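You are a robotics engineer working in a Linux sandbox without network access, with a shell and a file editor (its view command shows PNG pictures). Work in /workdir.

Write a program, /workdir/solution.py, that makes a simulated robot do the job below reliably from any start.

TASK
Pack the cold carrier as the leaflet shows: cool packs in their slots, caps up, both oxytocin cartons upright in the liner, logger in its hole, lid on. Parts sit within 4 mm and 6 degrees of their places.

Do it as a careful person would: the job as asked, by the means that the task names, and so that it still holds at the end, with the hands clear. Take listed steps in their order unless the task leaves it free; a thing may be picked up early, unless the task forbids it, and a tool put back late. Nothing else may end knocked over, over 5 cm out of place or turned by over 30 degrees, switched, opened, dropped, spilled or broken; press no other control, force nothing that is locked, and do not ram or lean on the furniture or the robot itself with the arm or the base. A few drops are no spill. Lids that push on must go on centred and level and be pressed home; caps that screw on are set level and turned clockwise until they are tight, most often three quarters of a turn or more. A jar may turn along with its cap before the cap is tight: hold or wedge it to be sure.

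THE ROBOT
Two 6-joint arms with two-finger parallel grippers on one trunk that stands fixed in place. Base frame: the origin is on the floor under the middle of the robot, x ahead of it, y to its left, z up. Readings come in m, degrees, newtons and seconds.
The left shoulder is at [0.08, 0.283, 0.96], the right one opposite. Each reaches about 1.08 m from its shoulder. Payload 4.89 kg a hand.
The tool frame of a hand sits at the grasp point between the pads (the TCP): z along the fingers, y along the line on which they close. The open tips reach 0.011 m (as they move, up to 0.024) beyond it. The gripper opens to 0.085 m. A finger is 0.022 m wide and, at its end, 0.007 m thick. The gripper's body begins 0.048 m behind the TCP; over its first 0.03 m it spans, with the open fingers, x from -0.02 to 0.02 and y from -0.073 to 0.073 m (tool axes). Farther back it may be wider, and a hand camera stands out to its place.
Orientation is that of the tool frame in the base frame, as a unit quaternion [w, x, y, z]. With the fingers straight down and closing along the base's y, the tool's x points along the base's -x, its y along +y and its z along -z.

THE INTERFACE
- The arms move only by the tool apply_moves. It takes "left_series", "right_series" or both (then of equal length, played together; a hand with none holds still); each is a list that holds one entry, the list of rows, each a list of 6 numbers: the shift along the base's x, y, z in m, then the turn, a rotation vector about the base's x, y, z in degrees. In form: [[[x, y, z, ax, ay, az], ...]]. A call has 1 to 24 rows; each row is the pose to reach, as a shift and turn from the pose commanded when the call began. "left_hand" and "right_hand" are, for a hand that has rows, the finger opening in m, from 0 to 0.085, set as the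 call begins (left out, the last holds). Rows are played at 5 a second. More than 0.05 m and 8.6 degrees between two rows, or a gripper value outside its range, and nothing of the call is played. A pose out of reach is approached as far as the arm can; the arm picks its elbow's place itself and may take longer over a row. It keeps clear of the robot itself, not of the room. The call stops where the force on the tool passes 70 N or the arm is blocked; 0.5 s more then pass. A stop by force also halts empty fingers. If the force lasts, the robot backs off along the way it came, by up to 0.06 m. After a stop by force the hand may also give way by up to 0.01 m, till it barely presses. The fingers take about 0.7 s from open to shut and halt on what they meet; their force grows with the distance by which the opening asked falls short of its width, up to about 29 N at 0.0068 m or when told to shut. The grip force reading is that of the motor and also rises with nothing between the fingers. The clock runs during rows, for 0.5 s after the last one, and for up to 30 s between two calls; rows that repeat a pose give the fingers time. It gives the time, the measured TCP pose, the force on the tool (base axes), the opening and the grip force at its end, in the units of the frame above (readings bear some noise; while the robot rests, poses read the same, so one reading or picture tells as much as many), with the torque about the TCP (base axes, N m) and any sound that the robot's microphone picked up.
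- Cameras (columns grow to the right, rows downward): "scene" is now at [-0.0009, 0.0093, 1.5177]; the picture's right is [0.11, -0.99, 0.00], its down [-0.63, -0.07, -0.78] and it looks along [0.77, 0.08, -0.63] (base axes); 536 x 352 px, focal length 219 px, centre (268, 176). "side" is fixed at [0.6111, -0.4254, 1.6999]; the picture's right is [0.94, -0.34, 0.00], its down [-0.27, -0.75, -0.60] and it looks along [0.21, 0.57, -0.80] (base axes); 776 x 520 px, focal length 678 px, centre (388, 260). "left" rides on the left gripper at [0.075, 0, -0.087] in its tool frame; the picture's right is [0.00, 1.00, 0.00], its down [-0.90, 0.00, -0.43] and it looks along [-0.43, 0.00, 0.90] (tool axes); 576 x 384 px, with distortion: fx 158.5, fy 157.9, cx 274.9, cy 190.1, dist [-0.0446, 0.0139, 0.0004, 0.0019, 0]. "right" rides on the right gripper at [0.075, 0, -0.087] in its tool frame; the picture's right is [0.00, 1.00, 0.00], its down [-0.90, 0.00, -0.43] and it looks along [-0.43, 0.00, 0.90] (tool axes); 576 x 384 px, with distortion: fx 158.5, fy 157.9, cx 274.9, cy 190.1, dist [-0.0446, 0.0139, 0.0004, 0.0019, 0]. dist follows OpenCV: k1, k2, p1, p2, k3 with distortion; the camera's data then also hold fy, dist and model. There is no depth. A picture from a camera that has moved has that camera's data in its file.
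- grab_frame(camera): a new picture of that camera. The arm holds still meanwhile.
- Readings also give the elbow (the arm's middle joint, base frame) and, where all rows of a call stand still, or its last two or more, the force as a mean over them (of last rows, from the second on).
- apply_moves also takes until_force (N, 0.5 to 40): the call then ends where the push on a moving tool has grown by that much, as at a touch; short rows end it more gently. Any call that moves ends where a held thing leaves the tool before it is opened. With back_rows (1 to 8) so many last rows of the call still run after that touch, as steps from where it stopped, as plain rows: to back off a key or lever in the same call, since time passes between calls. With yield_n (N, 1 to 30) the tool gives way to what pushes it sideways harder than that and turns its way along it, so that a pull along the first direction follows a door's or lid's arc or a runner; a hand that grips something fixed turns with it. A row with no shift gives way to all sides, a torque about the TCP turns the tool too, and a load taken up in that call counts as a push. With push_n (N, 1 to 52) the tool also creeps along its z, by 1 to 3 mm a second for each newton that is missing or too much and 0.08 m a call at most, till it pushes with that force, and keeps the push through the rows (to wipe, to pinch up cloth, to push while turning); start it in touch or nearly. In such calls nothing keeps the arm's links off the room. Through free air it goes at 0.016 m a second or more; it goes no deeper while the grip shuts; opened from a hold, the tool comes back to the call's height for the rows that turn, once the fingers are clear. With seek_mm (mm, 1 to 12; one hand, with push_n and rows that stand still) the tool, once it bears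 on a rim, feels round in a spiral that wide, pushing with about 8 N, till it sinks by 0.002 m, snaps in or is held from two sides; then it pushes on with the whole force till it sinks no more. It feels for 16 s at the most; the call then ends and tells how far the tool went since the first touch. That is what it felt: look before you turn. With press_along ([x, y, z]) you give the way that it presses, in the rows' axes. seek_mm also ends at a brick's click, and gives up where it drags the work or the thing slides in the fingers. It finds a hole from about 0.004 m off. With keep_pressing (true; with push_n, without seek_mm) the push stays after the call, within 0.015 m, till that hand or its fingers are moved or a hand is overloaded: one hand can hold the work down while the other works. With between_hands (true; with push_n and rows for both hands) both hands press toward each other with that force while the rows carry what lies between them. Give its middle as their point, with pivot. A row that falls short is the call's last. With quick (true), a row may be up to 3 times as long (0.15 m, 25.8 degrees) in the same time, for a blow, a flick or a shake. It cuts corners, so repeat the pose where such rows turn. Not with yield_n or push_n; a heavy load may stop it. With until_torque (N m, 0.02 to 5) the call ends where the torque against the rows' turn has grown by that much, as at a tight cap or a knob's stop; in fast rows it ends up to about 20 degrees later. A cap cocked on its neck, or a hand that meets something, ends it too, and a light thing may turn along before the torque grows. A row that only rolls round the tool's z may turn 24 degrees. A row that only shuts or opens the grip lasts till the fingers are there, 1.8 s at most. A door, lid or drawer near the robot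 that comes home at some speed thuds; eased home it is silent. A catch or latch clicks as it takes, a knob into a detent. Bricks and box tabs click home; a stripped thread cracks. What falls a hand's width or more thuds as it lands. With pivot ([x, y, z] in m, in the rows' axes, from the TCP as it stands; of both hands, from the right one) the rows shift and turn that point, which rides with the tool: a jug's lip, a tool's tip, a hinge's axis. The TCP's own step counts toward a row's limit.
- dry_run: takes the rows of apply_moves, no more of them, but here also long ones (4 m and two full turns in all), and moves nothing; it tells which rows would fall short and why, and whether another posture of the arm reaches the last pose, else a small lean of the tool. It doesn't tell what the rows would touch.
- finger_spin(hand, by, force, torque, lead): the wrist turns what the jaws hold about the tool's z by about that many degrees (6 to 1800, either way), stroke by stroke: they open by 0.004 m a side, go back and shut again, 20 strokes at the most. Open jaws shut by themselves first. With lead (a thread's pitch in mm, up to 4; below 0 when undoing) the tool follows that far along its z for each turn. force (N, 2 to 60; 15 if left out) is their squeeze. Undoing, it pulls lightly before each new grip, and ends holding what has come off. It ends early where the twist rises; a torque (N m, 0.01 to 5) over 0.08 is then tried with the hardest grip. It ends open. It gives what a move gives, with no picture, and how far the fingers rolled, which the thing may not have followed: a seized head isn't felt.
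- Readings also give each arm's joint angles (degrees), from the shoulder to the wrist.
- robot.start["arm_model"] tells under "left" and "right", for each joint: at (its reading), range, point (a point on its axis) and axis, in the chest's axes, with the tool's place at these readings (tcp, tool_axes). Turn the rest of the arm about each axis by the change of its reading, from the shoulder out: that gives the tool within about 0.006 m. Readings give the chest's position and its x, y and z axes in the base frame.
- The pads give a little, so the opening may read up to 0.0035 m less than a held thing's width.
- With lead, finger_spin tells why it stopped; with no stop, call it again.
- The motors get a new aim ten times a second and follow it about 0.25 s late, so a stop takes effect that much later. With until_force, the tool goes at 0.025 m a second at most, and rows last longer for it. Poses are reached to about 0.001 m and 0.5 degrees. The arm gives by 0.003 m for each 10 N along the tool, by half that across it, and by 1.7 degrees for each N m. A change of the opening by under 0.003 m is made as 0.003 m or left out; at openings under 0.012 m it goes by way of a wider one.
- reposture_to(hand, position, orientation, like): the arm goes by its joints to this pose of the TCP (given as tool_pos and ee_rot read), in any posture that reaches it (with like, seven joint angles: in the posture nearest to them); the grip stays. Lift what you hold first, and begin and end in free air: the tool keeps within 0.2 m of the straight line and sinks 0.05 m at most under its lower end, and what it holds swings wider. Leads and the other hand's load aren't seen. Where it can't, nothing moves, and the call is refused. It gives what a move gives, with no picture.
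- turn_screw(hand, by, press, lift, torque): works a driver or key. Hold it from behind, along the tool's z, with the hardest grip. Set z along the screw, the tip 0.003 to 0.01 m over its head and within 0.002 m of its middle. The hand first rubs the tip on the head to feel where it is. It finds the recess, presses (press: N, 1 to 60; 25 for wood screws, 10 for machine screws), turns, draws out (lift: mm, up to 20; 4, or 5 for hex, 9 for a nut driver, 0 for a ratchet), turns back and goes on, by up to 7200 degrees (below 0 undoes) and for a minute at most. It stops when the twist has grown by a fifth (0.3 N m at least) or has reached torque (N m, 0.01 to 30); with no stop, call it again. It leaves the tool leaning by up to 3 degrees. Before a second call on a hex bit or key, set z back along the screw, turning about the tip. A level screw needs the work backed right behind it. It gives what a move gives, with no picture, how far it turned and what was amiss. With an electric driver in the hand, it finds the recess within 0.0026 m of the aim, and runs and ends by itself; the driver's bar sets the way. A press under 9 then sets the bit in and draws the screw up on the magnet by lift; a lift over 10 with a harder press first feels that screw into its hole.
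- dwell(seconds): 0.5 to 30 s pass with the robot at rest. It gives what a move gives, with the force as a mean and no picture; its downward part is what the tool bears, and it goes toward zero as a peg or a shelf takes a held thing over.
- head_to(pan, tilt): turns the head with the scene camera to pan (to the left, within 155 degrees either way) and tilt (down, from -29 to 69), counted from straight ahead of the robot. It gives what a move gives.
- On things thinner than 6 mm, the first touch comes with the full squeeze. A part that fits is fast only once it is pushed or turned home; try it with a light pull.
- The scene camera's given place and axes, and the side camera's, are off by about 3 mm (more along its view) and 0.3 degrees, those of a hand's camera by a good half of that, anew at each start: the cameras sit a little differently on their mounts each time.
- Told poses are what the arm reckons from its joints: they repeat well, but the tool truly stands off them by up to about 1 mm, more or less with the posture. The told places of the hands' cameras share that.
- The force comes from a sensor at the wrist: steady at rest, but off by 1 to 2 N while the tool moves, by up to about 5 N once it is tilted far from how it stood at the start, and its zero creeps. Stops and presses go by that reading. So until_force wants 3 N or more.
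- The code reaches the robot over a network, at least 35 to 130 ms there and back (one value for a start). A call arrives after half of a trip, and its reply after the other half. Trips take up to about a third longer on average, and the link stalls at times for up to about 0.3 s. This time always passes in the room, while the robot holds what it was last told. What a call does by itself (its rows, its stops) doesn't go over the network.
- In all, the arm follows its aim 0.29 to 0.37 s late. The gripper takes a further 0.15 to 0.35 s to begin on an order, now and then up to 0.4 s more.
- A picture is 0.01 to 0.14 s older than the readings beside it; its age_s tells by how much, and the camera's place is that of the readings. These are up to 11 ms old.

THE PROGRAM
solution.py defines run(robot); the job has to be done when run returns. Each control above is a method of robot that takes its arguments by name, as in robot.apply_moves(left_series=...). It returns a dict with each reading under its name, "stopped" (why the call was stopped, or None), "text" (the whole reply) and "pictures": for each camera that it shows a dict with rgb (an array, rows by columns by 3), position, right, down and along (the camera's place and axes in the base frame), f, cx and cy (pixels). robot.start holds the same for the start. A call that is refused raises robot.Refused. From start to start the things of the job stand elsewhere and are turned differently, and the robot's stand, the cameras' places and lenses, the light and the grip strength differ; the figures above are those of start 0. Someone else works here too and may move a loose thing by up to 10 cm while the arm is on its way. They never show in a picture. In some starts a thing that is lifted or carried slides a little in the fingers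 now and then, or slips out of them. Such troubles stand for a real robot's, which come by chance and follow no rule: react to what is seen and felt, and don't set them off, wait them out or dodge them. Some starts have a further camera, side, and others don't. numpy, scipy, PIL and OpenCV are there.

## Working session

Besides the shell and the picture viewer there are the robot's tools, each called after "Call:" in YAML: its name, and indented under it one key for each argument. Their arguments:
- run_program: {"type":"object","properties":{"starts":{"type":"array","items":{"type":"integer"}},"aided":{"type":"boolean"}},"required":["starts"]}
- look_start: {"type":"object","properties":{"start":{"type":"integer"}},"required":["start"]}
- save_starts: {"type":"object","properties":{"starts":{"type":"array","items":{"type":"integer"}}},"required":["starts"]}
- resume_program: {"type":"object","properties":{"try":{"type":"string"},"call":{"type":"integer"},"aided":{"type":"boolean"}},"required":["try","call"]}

Start 0 reads:
t: 0.0
left_tool_pos: [0.6129, 0.3642, 1.151]
left_ee_rot: [0.0, 0.0, 1.0, 0.0]
left_wrist_force: [0.0, 0.0, 0.0]
left_wrist_torque: [0.0, 0.0, 0.0]
left_grip_width: 0.0853
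left_grasp_force: 0.1
left_joint angles: [-8.2, 6.4, 0.0, 82.0, 88.4, 90.0, -8.2]
left_elbow: [0.108, 0.42, 1.3822]
right_tool_pos: [0.5336, -0.1724, 1.1546]
right_ee_rot: [0.0, 0.0, 1.0, 0.0]
right_wrist_force: [0.0, 0.0, 0.0]
right_wrist_torque: [0.0, 0.0, 0.0]
right_grip_width: 0.0853
right_grasp_force: 0.0
right_joint angles: [13.1, 3.4, 0.0, 84.8, 88.2, 90.0, 13.1]
right_elbow: [0.0828, -0.407, 1.3839]
chest position: [-0.0, 0.0001, 0.9601]
chest axes: [[1.0, 0.0, 0.0], [0.0, 1.0, 0.0], [0.0, 0.0, 1.0]]
head pan, tilt: [6.2, 39.1]
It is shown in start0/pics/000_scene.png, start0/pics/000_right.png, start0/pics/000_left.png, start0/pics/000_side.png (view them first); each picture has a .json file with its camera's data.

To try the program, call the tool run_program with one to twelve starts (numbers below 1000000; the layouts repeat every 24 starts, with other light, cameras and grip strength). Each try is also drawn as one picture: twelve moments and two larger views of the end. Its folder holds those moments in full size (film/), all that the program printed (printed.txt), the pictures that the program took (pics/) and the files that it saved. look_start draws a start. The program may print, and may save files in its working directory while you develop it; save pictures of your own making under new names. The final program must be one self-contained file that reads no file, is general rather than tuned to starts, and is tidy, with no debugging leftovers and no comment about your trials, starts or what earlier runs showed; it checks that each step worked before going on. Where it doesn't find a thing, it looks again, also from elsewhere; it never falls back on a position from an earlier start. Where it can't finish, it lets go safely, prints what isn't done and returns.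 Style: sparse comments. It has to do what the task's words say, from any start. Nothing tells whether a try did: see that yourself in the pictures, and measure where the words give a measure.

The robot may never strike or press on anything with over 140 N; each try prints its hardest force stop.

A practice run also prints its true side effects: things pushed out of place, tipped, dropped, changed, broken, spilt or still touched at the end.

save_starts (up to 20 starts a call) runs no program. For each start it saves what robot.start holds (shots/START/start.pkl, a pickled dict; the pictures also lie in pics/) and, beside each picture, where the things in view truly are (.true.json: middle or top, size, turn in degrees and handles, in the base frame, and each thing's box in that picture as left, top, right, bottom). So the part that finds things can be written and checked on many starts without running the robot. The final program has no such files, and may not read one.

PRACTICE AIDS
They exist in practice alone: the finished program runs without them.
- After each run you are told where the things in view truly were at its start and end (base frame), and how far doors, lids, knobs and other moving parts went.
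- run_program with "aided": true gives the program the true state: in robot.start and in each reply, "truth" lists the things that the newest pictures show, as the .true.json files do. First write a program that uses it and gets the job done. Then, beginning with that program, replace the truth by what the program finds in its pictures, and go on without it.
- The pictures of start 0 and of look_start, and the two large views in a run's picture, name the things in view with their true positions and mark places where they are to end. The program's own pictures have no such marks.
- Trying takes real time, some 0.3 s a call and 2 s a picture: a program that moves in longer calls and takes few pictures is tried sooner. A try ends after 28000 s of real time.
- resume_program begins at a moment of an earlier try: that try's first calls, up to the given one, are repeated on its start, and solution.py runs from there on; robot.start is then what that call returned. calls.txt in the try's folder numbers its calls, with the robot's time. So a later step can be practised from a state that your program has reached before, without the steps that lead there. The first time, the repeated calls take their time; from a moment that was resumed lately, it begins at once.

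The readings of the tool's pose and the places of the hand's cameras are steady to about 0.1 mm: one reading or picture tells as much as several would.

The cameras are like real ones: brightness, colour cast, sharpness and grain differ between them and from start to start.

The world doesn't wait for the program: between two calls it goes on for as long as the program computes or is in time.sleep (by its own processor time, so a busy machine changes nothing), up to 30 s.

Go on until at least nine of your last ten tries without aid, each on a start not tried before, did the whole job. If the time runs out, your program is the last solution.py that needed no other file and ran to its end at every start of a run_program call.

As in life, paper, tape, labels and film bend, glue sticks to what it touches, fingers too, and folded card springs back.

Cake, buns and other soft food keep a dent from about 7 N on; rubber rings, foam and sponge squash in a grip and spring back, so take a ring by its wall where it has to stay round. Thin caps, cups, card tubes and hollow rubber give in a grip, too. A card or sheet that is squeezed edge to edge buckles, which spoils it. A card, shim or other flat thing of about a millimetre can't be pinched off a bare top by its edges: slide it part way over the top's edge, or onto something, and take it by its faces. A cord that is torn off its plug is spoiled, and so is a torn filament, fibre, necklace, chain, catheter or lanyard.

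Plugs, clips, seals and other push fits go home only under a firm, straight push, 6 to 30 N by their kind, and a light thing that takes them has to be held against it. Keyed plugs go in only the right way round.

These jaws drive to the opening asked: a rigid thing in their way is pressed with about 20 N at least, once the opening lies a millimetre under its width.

```bash
cd /workdir; ls -laR . | head -50; for f in start0/pics/*.json; do echo $f; cat $f; echo; done; nproc; free -g; python3 -c "import cv2, scipy, numpy, sys; print(cv2.__version__, scipy.__version__, numpy.__version__, sys.version)"; pip list 2>/dev/null
```

```text
.:
total 16
drwxr-xr-x  4 agent agent 4096 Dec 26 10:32 .
drwxr-xr-x 22 root  root  4096 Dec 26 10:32 ..
drwxr-xr-x  2 agent agent 4096 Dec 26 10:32 pics
drwxr-xr-x  3 agent agent 4096 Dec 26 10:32 start0

./pics:
total 8
drwxr-xr-x 2 agent agent 4096 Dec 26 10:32 .
drwxr-xr-x 4 agent agent 4096 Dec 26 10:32 ..

./start0:
total 12
drwxr-xr-x 3 agent agent 4096 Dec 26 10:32 .
drwxr-xr-x 4 agent agent 4096 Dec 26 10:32 ..
drwxr-xr-x 2 agent agent 4096 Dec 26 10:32 pics

./start0/pics:
total 1500
drwxr-xr-x 2 agent agent   4096 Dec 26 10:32 .
drwxr-xr-x 3 agent agent   4096 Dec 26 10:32 ..
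-rw-r--r-- 1 agent agent    275 Jan  1  1970 000_left.json
-rw-r--r-- 1 agent agent 322915 Jan  1  1970 000_left.png
-rw-r--r-- 1 agent agent    274 Jan  1  1970 000_right.json
-rw-r--r-- 1 agent agent 280606 Jan  1  1970 000_right.png
-rw-r--r-- 1 agent agent    197 Jan  1  1970 000_scene.json
-rw-r--r-- 1 agent agent 299286 Jan  1  1970 000_scene.png
-rw-r--r-- 1 agent agent    197 Jan  1  1970 000_side.json
-rw-r--r-- 1 agent agent 600667 Jan  1  1970 000_side.png
start0/pics/000_left.json
{"position": [0.5376, 0.3648, 1.2379], "right": [0.0003, 1.0, -0.0004], "down": [0.9029, -0.0001, 0.4297], "along": [0.4297, -0.0004, -0.9029], "f": 158.5, "cx": 274.9, "cy": 190.1, "fy": 157.9, "dist": [-0.0446, 0.0139, 0.0004, 0.0019, 0], "model": "radial", "age_s": 0.048}
start0/pics/000_right.json
{"position": [0.4585, -0.1727, 1.2415], "right": [-0.0009, 1.0, 0.0003], "down": [0.9025, 0.0006, 0.4306], "along": [0.4306, 0.0007, -0.9025], "f": 158.5, "cx": 274.9, "cy": 190.1, "fy": 157.9, "dist": [-0.0446, 0.0139, 0.0004, 0.0019, 0], "model": "radial", "age_s": 0.032}
start0/pics/000_scene.json
{"position": [-0.0009, 0.0093, 1.5177], "right": [0.1086, -0.9941, 0.0], "down": [-0.627, -0.0685, -0.776], "along": [0.7714, 0.0842, -0.6307], "f": 218.9, "cx": 268.0, "cy": 176.0, "age_s": 0.034}
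start0/pics/000_side.json
{"position": [0.6111, -0.4254, 1.6999], "right": [0.9401, -0.3408, 0.0], "down": [-0.2721, -0.7507, -0.602], "along": [0.2052, 0.566, -0.7985], "f": 677.7, "cx": 388.0, "cy": 260.0, "age_s": 0.052}
2
               total        used        free      shared  buff/cache   available
Mem:               3           0           3           0           0           3
Swap:              0           0           0
4.12.0 1.16.1 2.3.5 3.13.15 (main, Aug  5 2026, 12:25:43) [GCC 15.3.0]
```

View /workdir/start0/pics/000_scene.png

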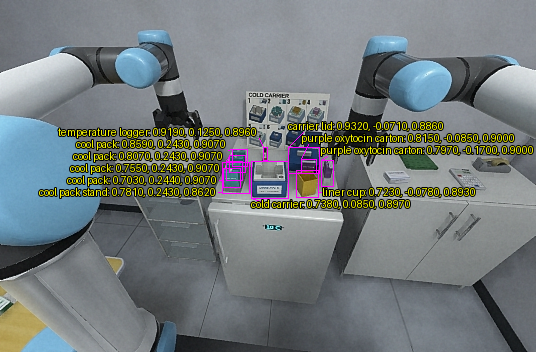

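View /workdir/start0/pics/000_side.png

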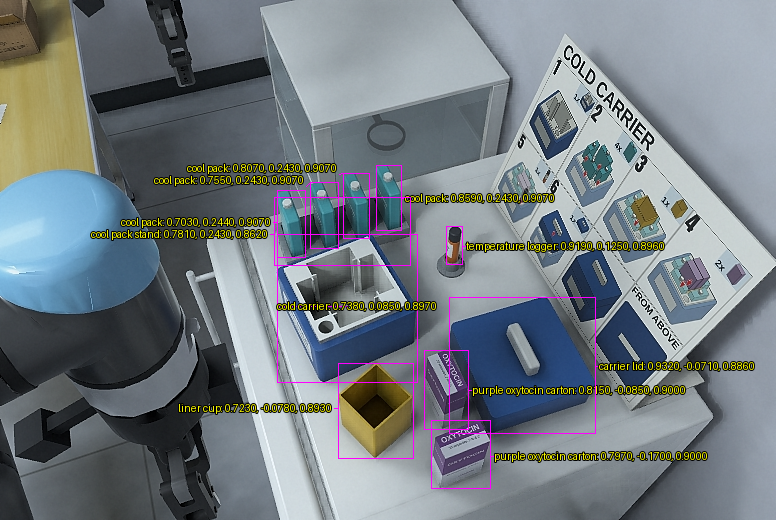

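View /workdir/start0/pics/000_left.png

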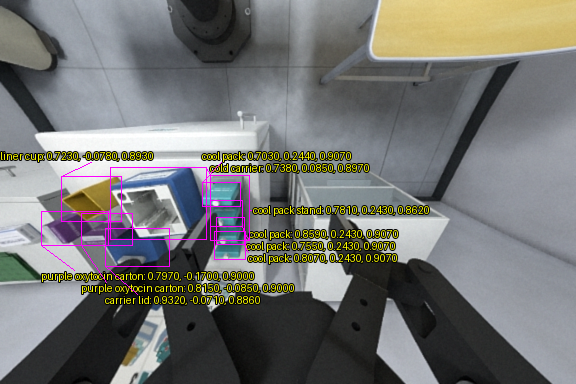

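View /workdir/start0/pics/000_right.png

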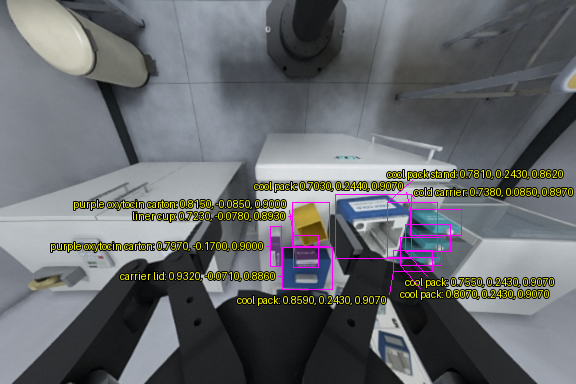

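Call:
save_starts:
  starts: [0,1,2,3,4,5,6,7,8,9,10,11]

```text
shots/0: start.pkl, pics/000_scene.true.json, pics/000_right.true.json, pics/000_left.true.json, pics/000_side.true.json
shots/1: start.pkl, pics/000_scene.true.json, pics/000_right.true.json, pics/000_left.true.json, pics/000_side.true.json
shots/2: start.pkl, pics/000_scene.true.json, pics/000_right.true.json, pics/000_left.true.json, pics/000_side.true.json
shots/3: start.pkl, pics/000_scene.true.json, pics/000_right.true.json, pics/000_left.true.json, pics/000_side.true.json
shots/4: start.pkl, pics/000_scene.true.json, pics/000_right.true.json, pics/000_left.true.json, pics/000_side.true.json
shots/5: start.pkl, pics/000_scene.true.json, pics/000_right.true.json, pics/000_left.true.json, pics/000_side.true.json
shots/6: start.pkl, pics/000_scene.true.json, pics/000_right.true.json, pics/000_left.true.json, pics/000_side.true.json
shots/7: start.pkl, pics/000_scene.true.json, pics/000_right.true.json, pics/000_left.true.json, pics/000_side.true.json
shots/8: start.pkl, pics/000_scene.true.json, pics/000_right.true.json, pics/000_left.true.json, pics/000_side.true.json
shots/9: start.pkl, pics/000_scene.true.json, pics/000_right.true.json, pics/000_left.true.json, pics/000_side.true.json
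shots/10: start.pkl, pics/000_scene.true.json, pics/000_right.true.json, pics/000_left.true.json, pics/000_side.true.json
shots/11: start.pkl, pics/000_scene.true.json, pics/000_right.true.json, pics/000_left.true.json, pics/000_side.true.json
```

```bash
cd /workdir; ls -R shots/0; cat shots/0/pics/000_side.true.json; echo; python3 -c "
import pickle
d=pickle.load(open('shots/0/start.pkl','rb'))
for k,v in d.items():
    if k=='pictures':
        for c,p in v.items(): print(c,{a:(b.shape if hasattr(b,'shape') and b.ndim==3 else b) for a,b in p.items()})
    else: print(k,repr(v))
"
```

```text
shots/0:
pics
start.pkl

shots/0/pics:
000_left.json
000_left.png
000_left.true.json
000_right.json
000_right.png
000_right.true.json
000_scene.json
000_scene.png
000_scene.true.json
000_side.json
000_side.png
000_side.true.json
{"time_s": 0.0, "things": [{"name": "cold carrier", "centre": [0.738, 0.085, 0.897], "size": [0.148, 0.148, 0.094], "yaw": -84.0, "tilt": 0, "foot_top_z": [0.85, 0.944], "box": [277, 234, 417, 382]}, {"name": "cool pack", "centre": [0.703, 0.244, 0.907], "size": [0.064, 0.02, 0.106], "yaw": -90.0, "tilt": 0, "foot_top_z": [0.854, 0.96], "box": [277, 190, 305, 257]}, {"name": "cool pack", "centre": [0.755, 0.243, 0.907], "size": [0.064, 0.02, 0.106], "yaw": -90.0, "tilt": 0, "foot_top_z": [0.854, 0.96], "box": [310, 182, 338, 248]}, {"name": "cool pack", "centre": [0.807, 0.243, 0.907], "size": [0.064, 0.02, 0.106], "yaw": -90.0, "tilt": 0, "foot_top_z": [0.854, 0.96], "box": [343, 173, 369, 238]}, {"name": "cool pack", "centre": [0.859, 0.243, 0.907], "size": [0.064, 0.02, 0.106], "yaw": -90.0, "tilt": 0, "foot_top_z": [0.854, 0.96], "box": [376, 165, 401, 230]}, {"name": "liner cup", "centre": [0.723, -0.078, 0.893], "size": [0.066, 0.066, 0.086], "yaw":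 -67.0, "tilt": 0, "foot_top_z": [0.85, 0.936], "box": [338, 363, 413, 458]}, {"name": "purple oxytocin carton", "centre": [0.797, -0.17, 0.9], "size": [0.057, 0.028, 0.1], "yaw": 2.0, "tilt": 0, "foot_top_z": [0.85, 0.95], "box": [431, 420, 490, 488]}, {"name": "purple oxytocin carton", "centre": [0.815, -0.085, 0.9], "size": [0.057, 0.028, 0.1], "yaw": -87.0, "tilt": 0, "foot_top_z": [0.85, 0.95], "box": [424, 350, 468, 429]}, {"name": "temperature logger", "centre": [0.919, 0.125, 0.896], "size": [0.018, 0.018, 0.084], "yaw": -118.0, "tilt": 0, "foot_top_z": [0.854, 0.938], "box": [446, 226, 462, 264]}, {"name": "carrier lid", "centre": [0.932, -0.071, 0.886], "size": [0.148, 0.148, 0.072], "yaw": -92.0, "tilt": 0, "foot_top_z": [0.85, 0.922], "box": [449, 297, 595, 433]}, {"name": "cool pack stand", "centre": [0.781, 0.243, 0.862], "size": [0.08, 0.2, 0.024], "yaw": -90.0, "tilt": 0, "foot_top_z": [0.85, 0.874], "box": [274, 197, 410, 265]}]}
stopped None
text 't: 0.0\nleft_tool_pos: [0.6129, 0.3642, 1.151]\nleft_ee_rot: [0.0, 0.0, 1.0, 0.0]\nleft_wrist_force: [0.0, 0.0, 0.0]\nleft_wrist_torque: [0.0, 0.0, 0.0]\nleft_grip_width: 0.0853\nleft_grasp_force: 0.1\nleft_joint angles: [-8.2, 6.4, 0.0, 82.0, 88.4, 90.0, -8.2]\nleft_elbow: [0.108, 0.42, 1.3822]\nright_tool_pos: [0.5336, -0.1724, 1.1546]\nright_ee_rot: [0.0, 0.0, 1.0, 0.0]\nright_wrist_force: [0.0, 0.0, 0.0]\nright_wrist_torque: [0.0, 0.0, 0.0]\nright_grip_width: 0.0853\nright_grasp_force: 0.0\nright_joint angles: [13.1, 3.4, 0.0, 84.8, 88.2, 90.0, 13.1]\nright_elbow: [0.0828, -0.407, 1.3839]\nchest position: [-0.0, 0.0001, 0.9601]\nchest axes: [[1.0, 0.0, 0.0], [0.0, 1.0, 0.0], [0.0, 0.0, 1.0]]\nhead pan, tilt: [6.2, 39.1]'
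t 0.0
left_tool_pos [0.6129, 0.3642, 1.151]
left_ee_rot [0.0, 0.0, 1.0, 0.0]
left_wrist_force [0.0, 0.0, 0.0]
left_wrist_torque [0.0, 0.0, 0.0]
left_grip_width 0.0853
left_grasp_force 0.1
left_joint angles [-8.2, 6.4, 0.0, 82.0, 88.4, 90.0, -8.2]
left_elbow [0.108, 0.42, 1.3822]
right_tool_pos [0.5336, -0.1724, 1.1546]
right_ee_rot [0.0, 0.0, 1.0, 0.0]
right_wrist_force [0.0, 0.0, 0.0]
right_wrist_torque [0.0, 0.0, 0.0]
right_grip_width 0.0853
right_grasp_force 0.0
right_joint angles [13.1, 3.4, 0.0, 84.8, 88.2, 90.0, 13.1]
right_elbow [0.0828, -0.407, 1.3839]
chest position [-0.0, 0.0001, 0.9601]
chest axes [[1.0, 0.0, 0.0], [0.0, 1.0, 0.0], [0.0, 0.0, 1.0]]
head pan, tilt [6.2, 39.1]
scene {'position': array([-9.0000e-04,  9.3000e-03,  1.5177e+00]), 'right': array([ 0.1086, -0.9941,  0.    ]), 'down': array([-0.627 , -0.0685, -0.776 ]), 'along': array([ 0.7714,  0.0842, -0.6307]), 'f': 218.9, 'cx': 268.0, 'cy': 176.0, 'age_s': 0.034, 'rgb': (352, 536, 3)}
right {'position': array([ 0.4585, -0.1727,  1.2415]), 'right': array([-9.e-04,  1.e+00,  3.e-04]), 'down': array([9.025e-01, 6.000e-04, 4.306e-01]), 'along': array([ 4.306e-01,  7.000e-04, -9.025e-01]), 'f': 158.5, 'cx': 274.9, 'cy': 190.1, 'fy': 157.9, 'dist': array([-0.0446,  0.0139,  0.0004,  0.0019,  0.    ]), 'model': 'radial', 'age_s': 0.032, 'rgb': (384, 576, 3)}
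left {'position': array([0.5376, 0.3648, 1.2379]), 'right': array([ 3.e-04,  1.e+00, -4.e-04]), 'down': array([ 9.029e-01, -1.000e-04,  4.297e-01]), 'along': array([ 4.297e-01, -4.000e-04, -9.029e-01]), 'f': 158.5, 'cx': 274.9, 'cy': 190.1, 'fy': 157.9, 'dist': array([-0.0446,  0.0139,  0.0004,  0.0019,  0.    ]), 'model': 'radial', 'age_s': 0.048, 'rgb': (384, 576, 3)}
side {'position': array([ 0.6111, -0.4254,  1.6999]), 'right': array([ 0.9401, -0.3408,  0.    ]), 'down': array([-0.2721, -0.7507, -0.602 ]), 'along': array([ 0.2052,  0.566 , -0.7985]), 'f': 677.7, 'cx': 388.0, 'cy': 260.0, 'age_s': 0.052, 'rgb': (520, 776, 3)}
arm_model {'left': {'at': [-8.18, 6.45, 0.0, 81.97, 88.4, 89.97, -8.18], 'range': [[-170.0, 170.0], [-95.0, 112.0], [0.0, 0.0], [2.0, 164.0], [-66.0, 273.0], [-170.0, 170.0], [-175.0, 175.0]], 'point': [[0.06, 0.42, 0.0], [0.0796, 0.2834, 0.0], [0.0796, 0.2834, 0.0], [0.1083, 0.4199, 0.4223], [0.4961, 0.4756, 0.4331], [0.5142, 0.3499, 0.4331], [0.6131, 0.364, 0.3331]], 'axis': [[0.0, 0.0, -1.0], [-0.1422, 0.9898, 0.0], [0.0, 0.0, 0.0], [-0.1422, 0.9898, 0.0], [0.1422, -0.9898, 0.0], [0.9898, 0.1422, -0.0004], [0.0004, 0.0006, 1.0]], 'slides': [False, False, False, False, False, False, False], 'tcp': [0.6131, 0.364, 0.191], 'tool_axes': [[-1.0, 0.0002, 0.0004], [0.0002, 1.0, -0.0006], [-0.0004, -0.0006, -1.0]]}, 'right': {'at': [13.1, 3.42, 0.0, 84.77, 88.23, 89.99, 13.08], 'range': [[-170.0, 170.0], [-95.0, 112.0], [0.0, 0.0], [2.0, 164.0], [-66.0, 273.0], [-170.0, 170.0], [-175.0, 175.0]], 'point': [[0.06, -0.42, 0.0], [0.0287, -0.2856, 0.0], [0.0287, -0.2856, 0.0], [0.0831, -0.4074, 0.4242], [0.4647, -0.3186, 0.4366], [0.4359, -0.1949, 0.4366], [0.5334, -0.1722, 0.3366]], 'axis': [[0.0, 0.0, 1.0], [-0.2267, 0.974, 0.0], [0.0, 0.0, 0.0], [-0.2267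, 0.974, 0.0], [0.2267, -0.974, 0.0], [-0.974, -0.2267, -0.0006], [0.0006, 0.0003, -1.0]], 'slides': [False, False, False, False, False, False, False], 'tcp': [0.5335, -0.1722, 0.1946], 'tool_axes': [[-1.0, -0.0004, -0.0006], [-0.0004, 1.0, 0.0003], [0.0006, 0.0003, -1.0]]}}
```

Call:
save_starts:
  starts: [12,13,14,15,16,17,18,19,20,21,22,23]

```text
shots/12: start.pkl, pics/000_scene.true.json, pics/000_right.true.json, pics/000_left.true.json, pics/000_side.true.json
shots/13: start.pkl, pics/000_scene.true.json, pics/000_right.true.json, pics/000_left.true.json, pics/000_side.true.json
shots/14: start.pkl, pics/000_scene.true.json, pics/000_right.true.json, pics/000_left.true.json, pics/000_side.true.json
shots/15: start.pkl, pics/000_scene.true.json, pics/000_right.true.json, pics/000_left.true.json, pics/000_side.true.json
shots/16: start.pkl, pics/000_scene.true.json, pics/000_right.true.json, pics/000_left.true.json, pics/000_side.true.json
shots/17: start.pkl, pics/000_scene.true.json, pics/000_right.true.json, pics/000_left.true.json, pics/000_side.true.json
shots/18: start.pkl, pics/000_scene.true.json, pics/000_right.true.json, pics/000_left.true.json, pics/000_side.true.json
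shots/19: start.pkl, pics/000_scene.true.json, pics/000_right.true.json, pics/000_left.true.json, pics/000_side.true.json
shots/20: start.pkl, pics/000_scene.true.json, pics/000_right.true.json, pics/000_left.true.json, pics/000_side.true.json
shots/21: start.pkl, pics/000_scene.true.json, pics/000_right.true.json, pics/000_left.true.json, pics/000_side.true.json
shots/22: start.pkl, pics/000_scene.true.json, pics/000_right.true.json, pics/000_left.true.json, pics/000_side.true.json
shots/23: start.pkl, pics/000_scene.true.json, pics/000_right.true.json, pics/000_left.true.json, pics/000_side.true.json
```

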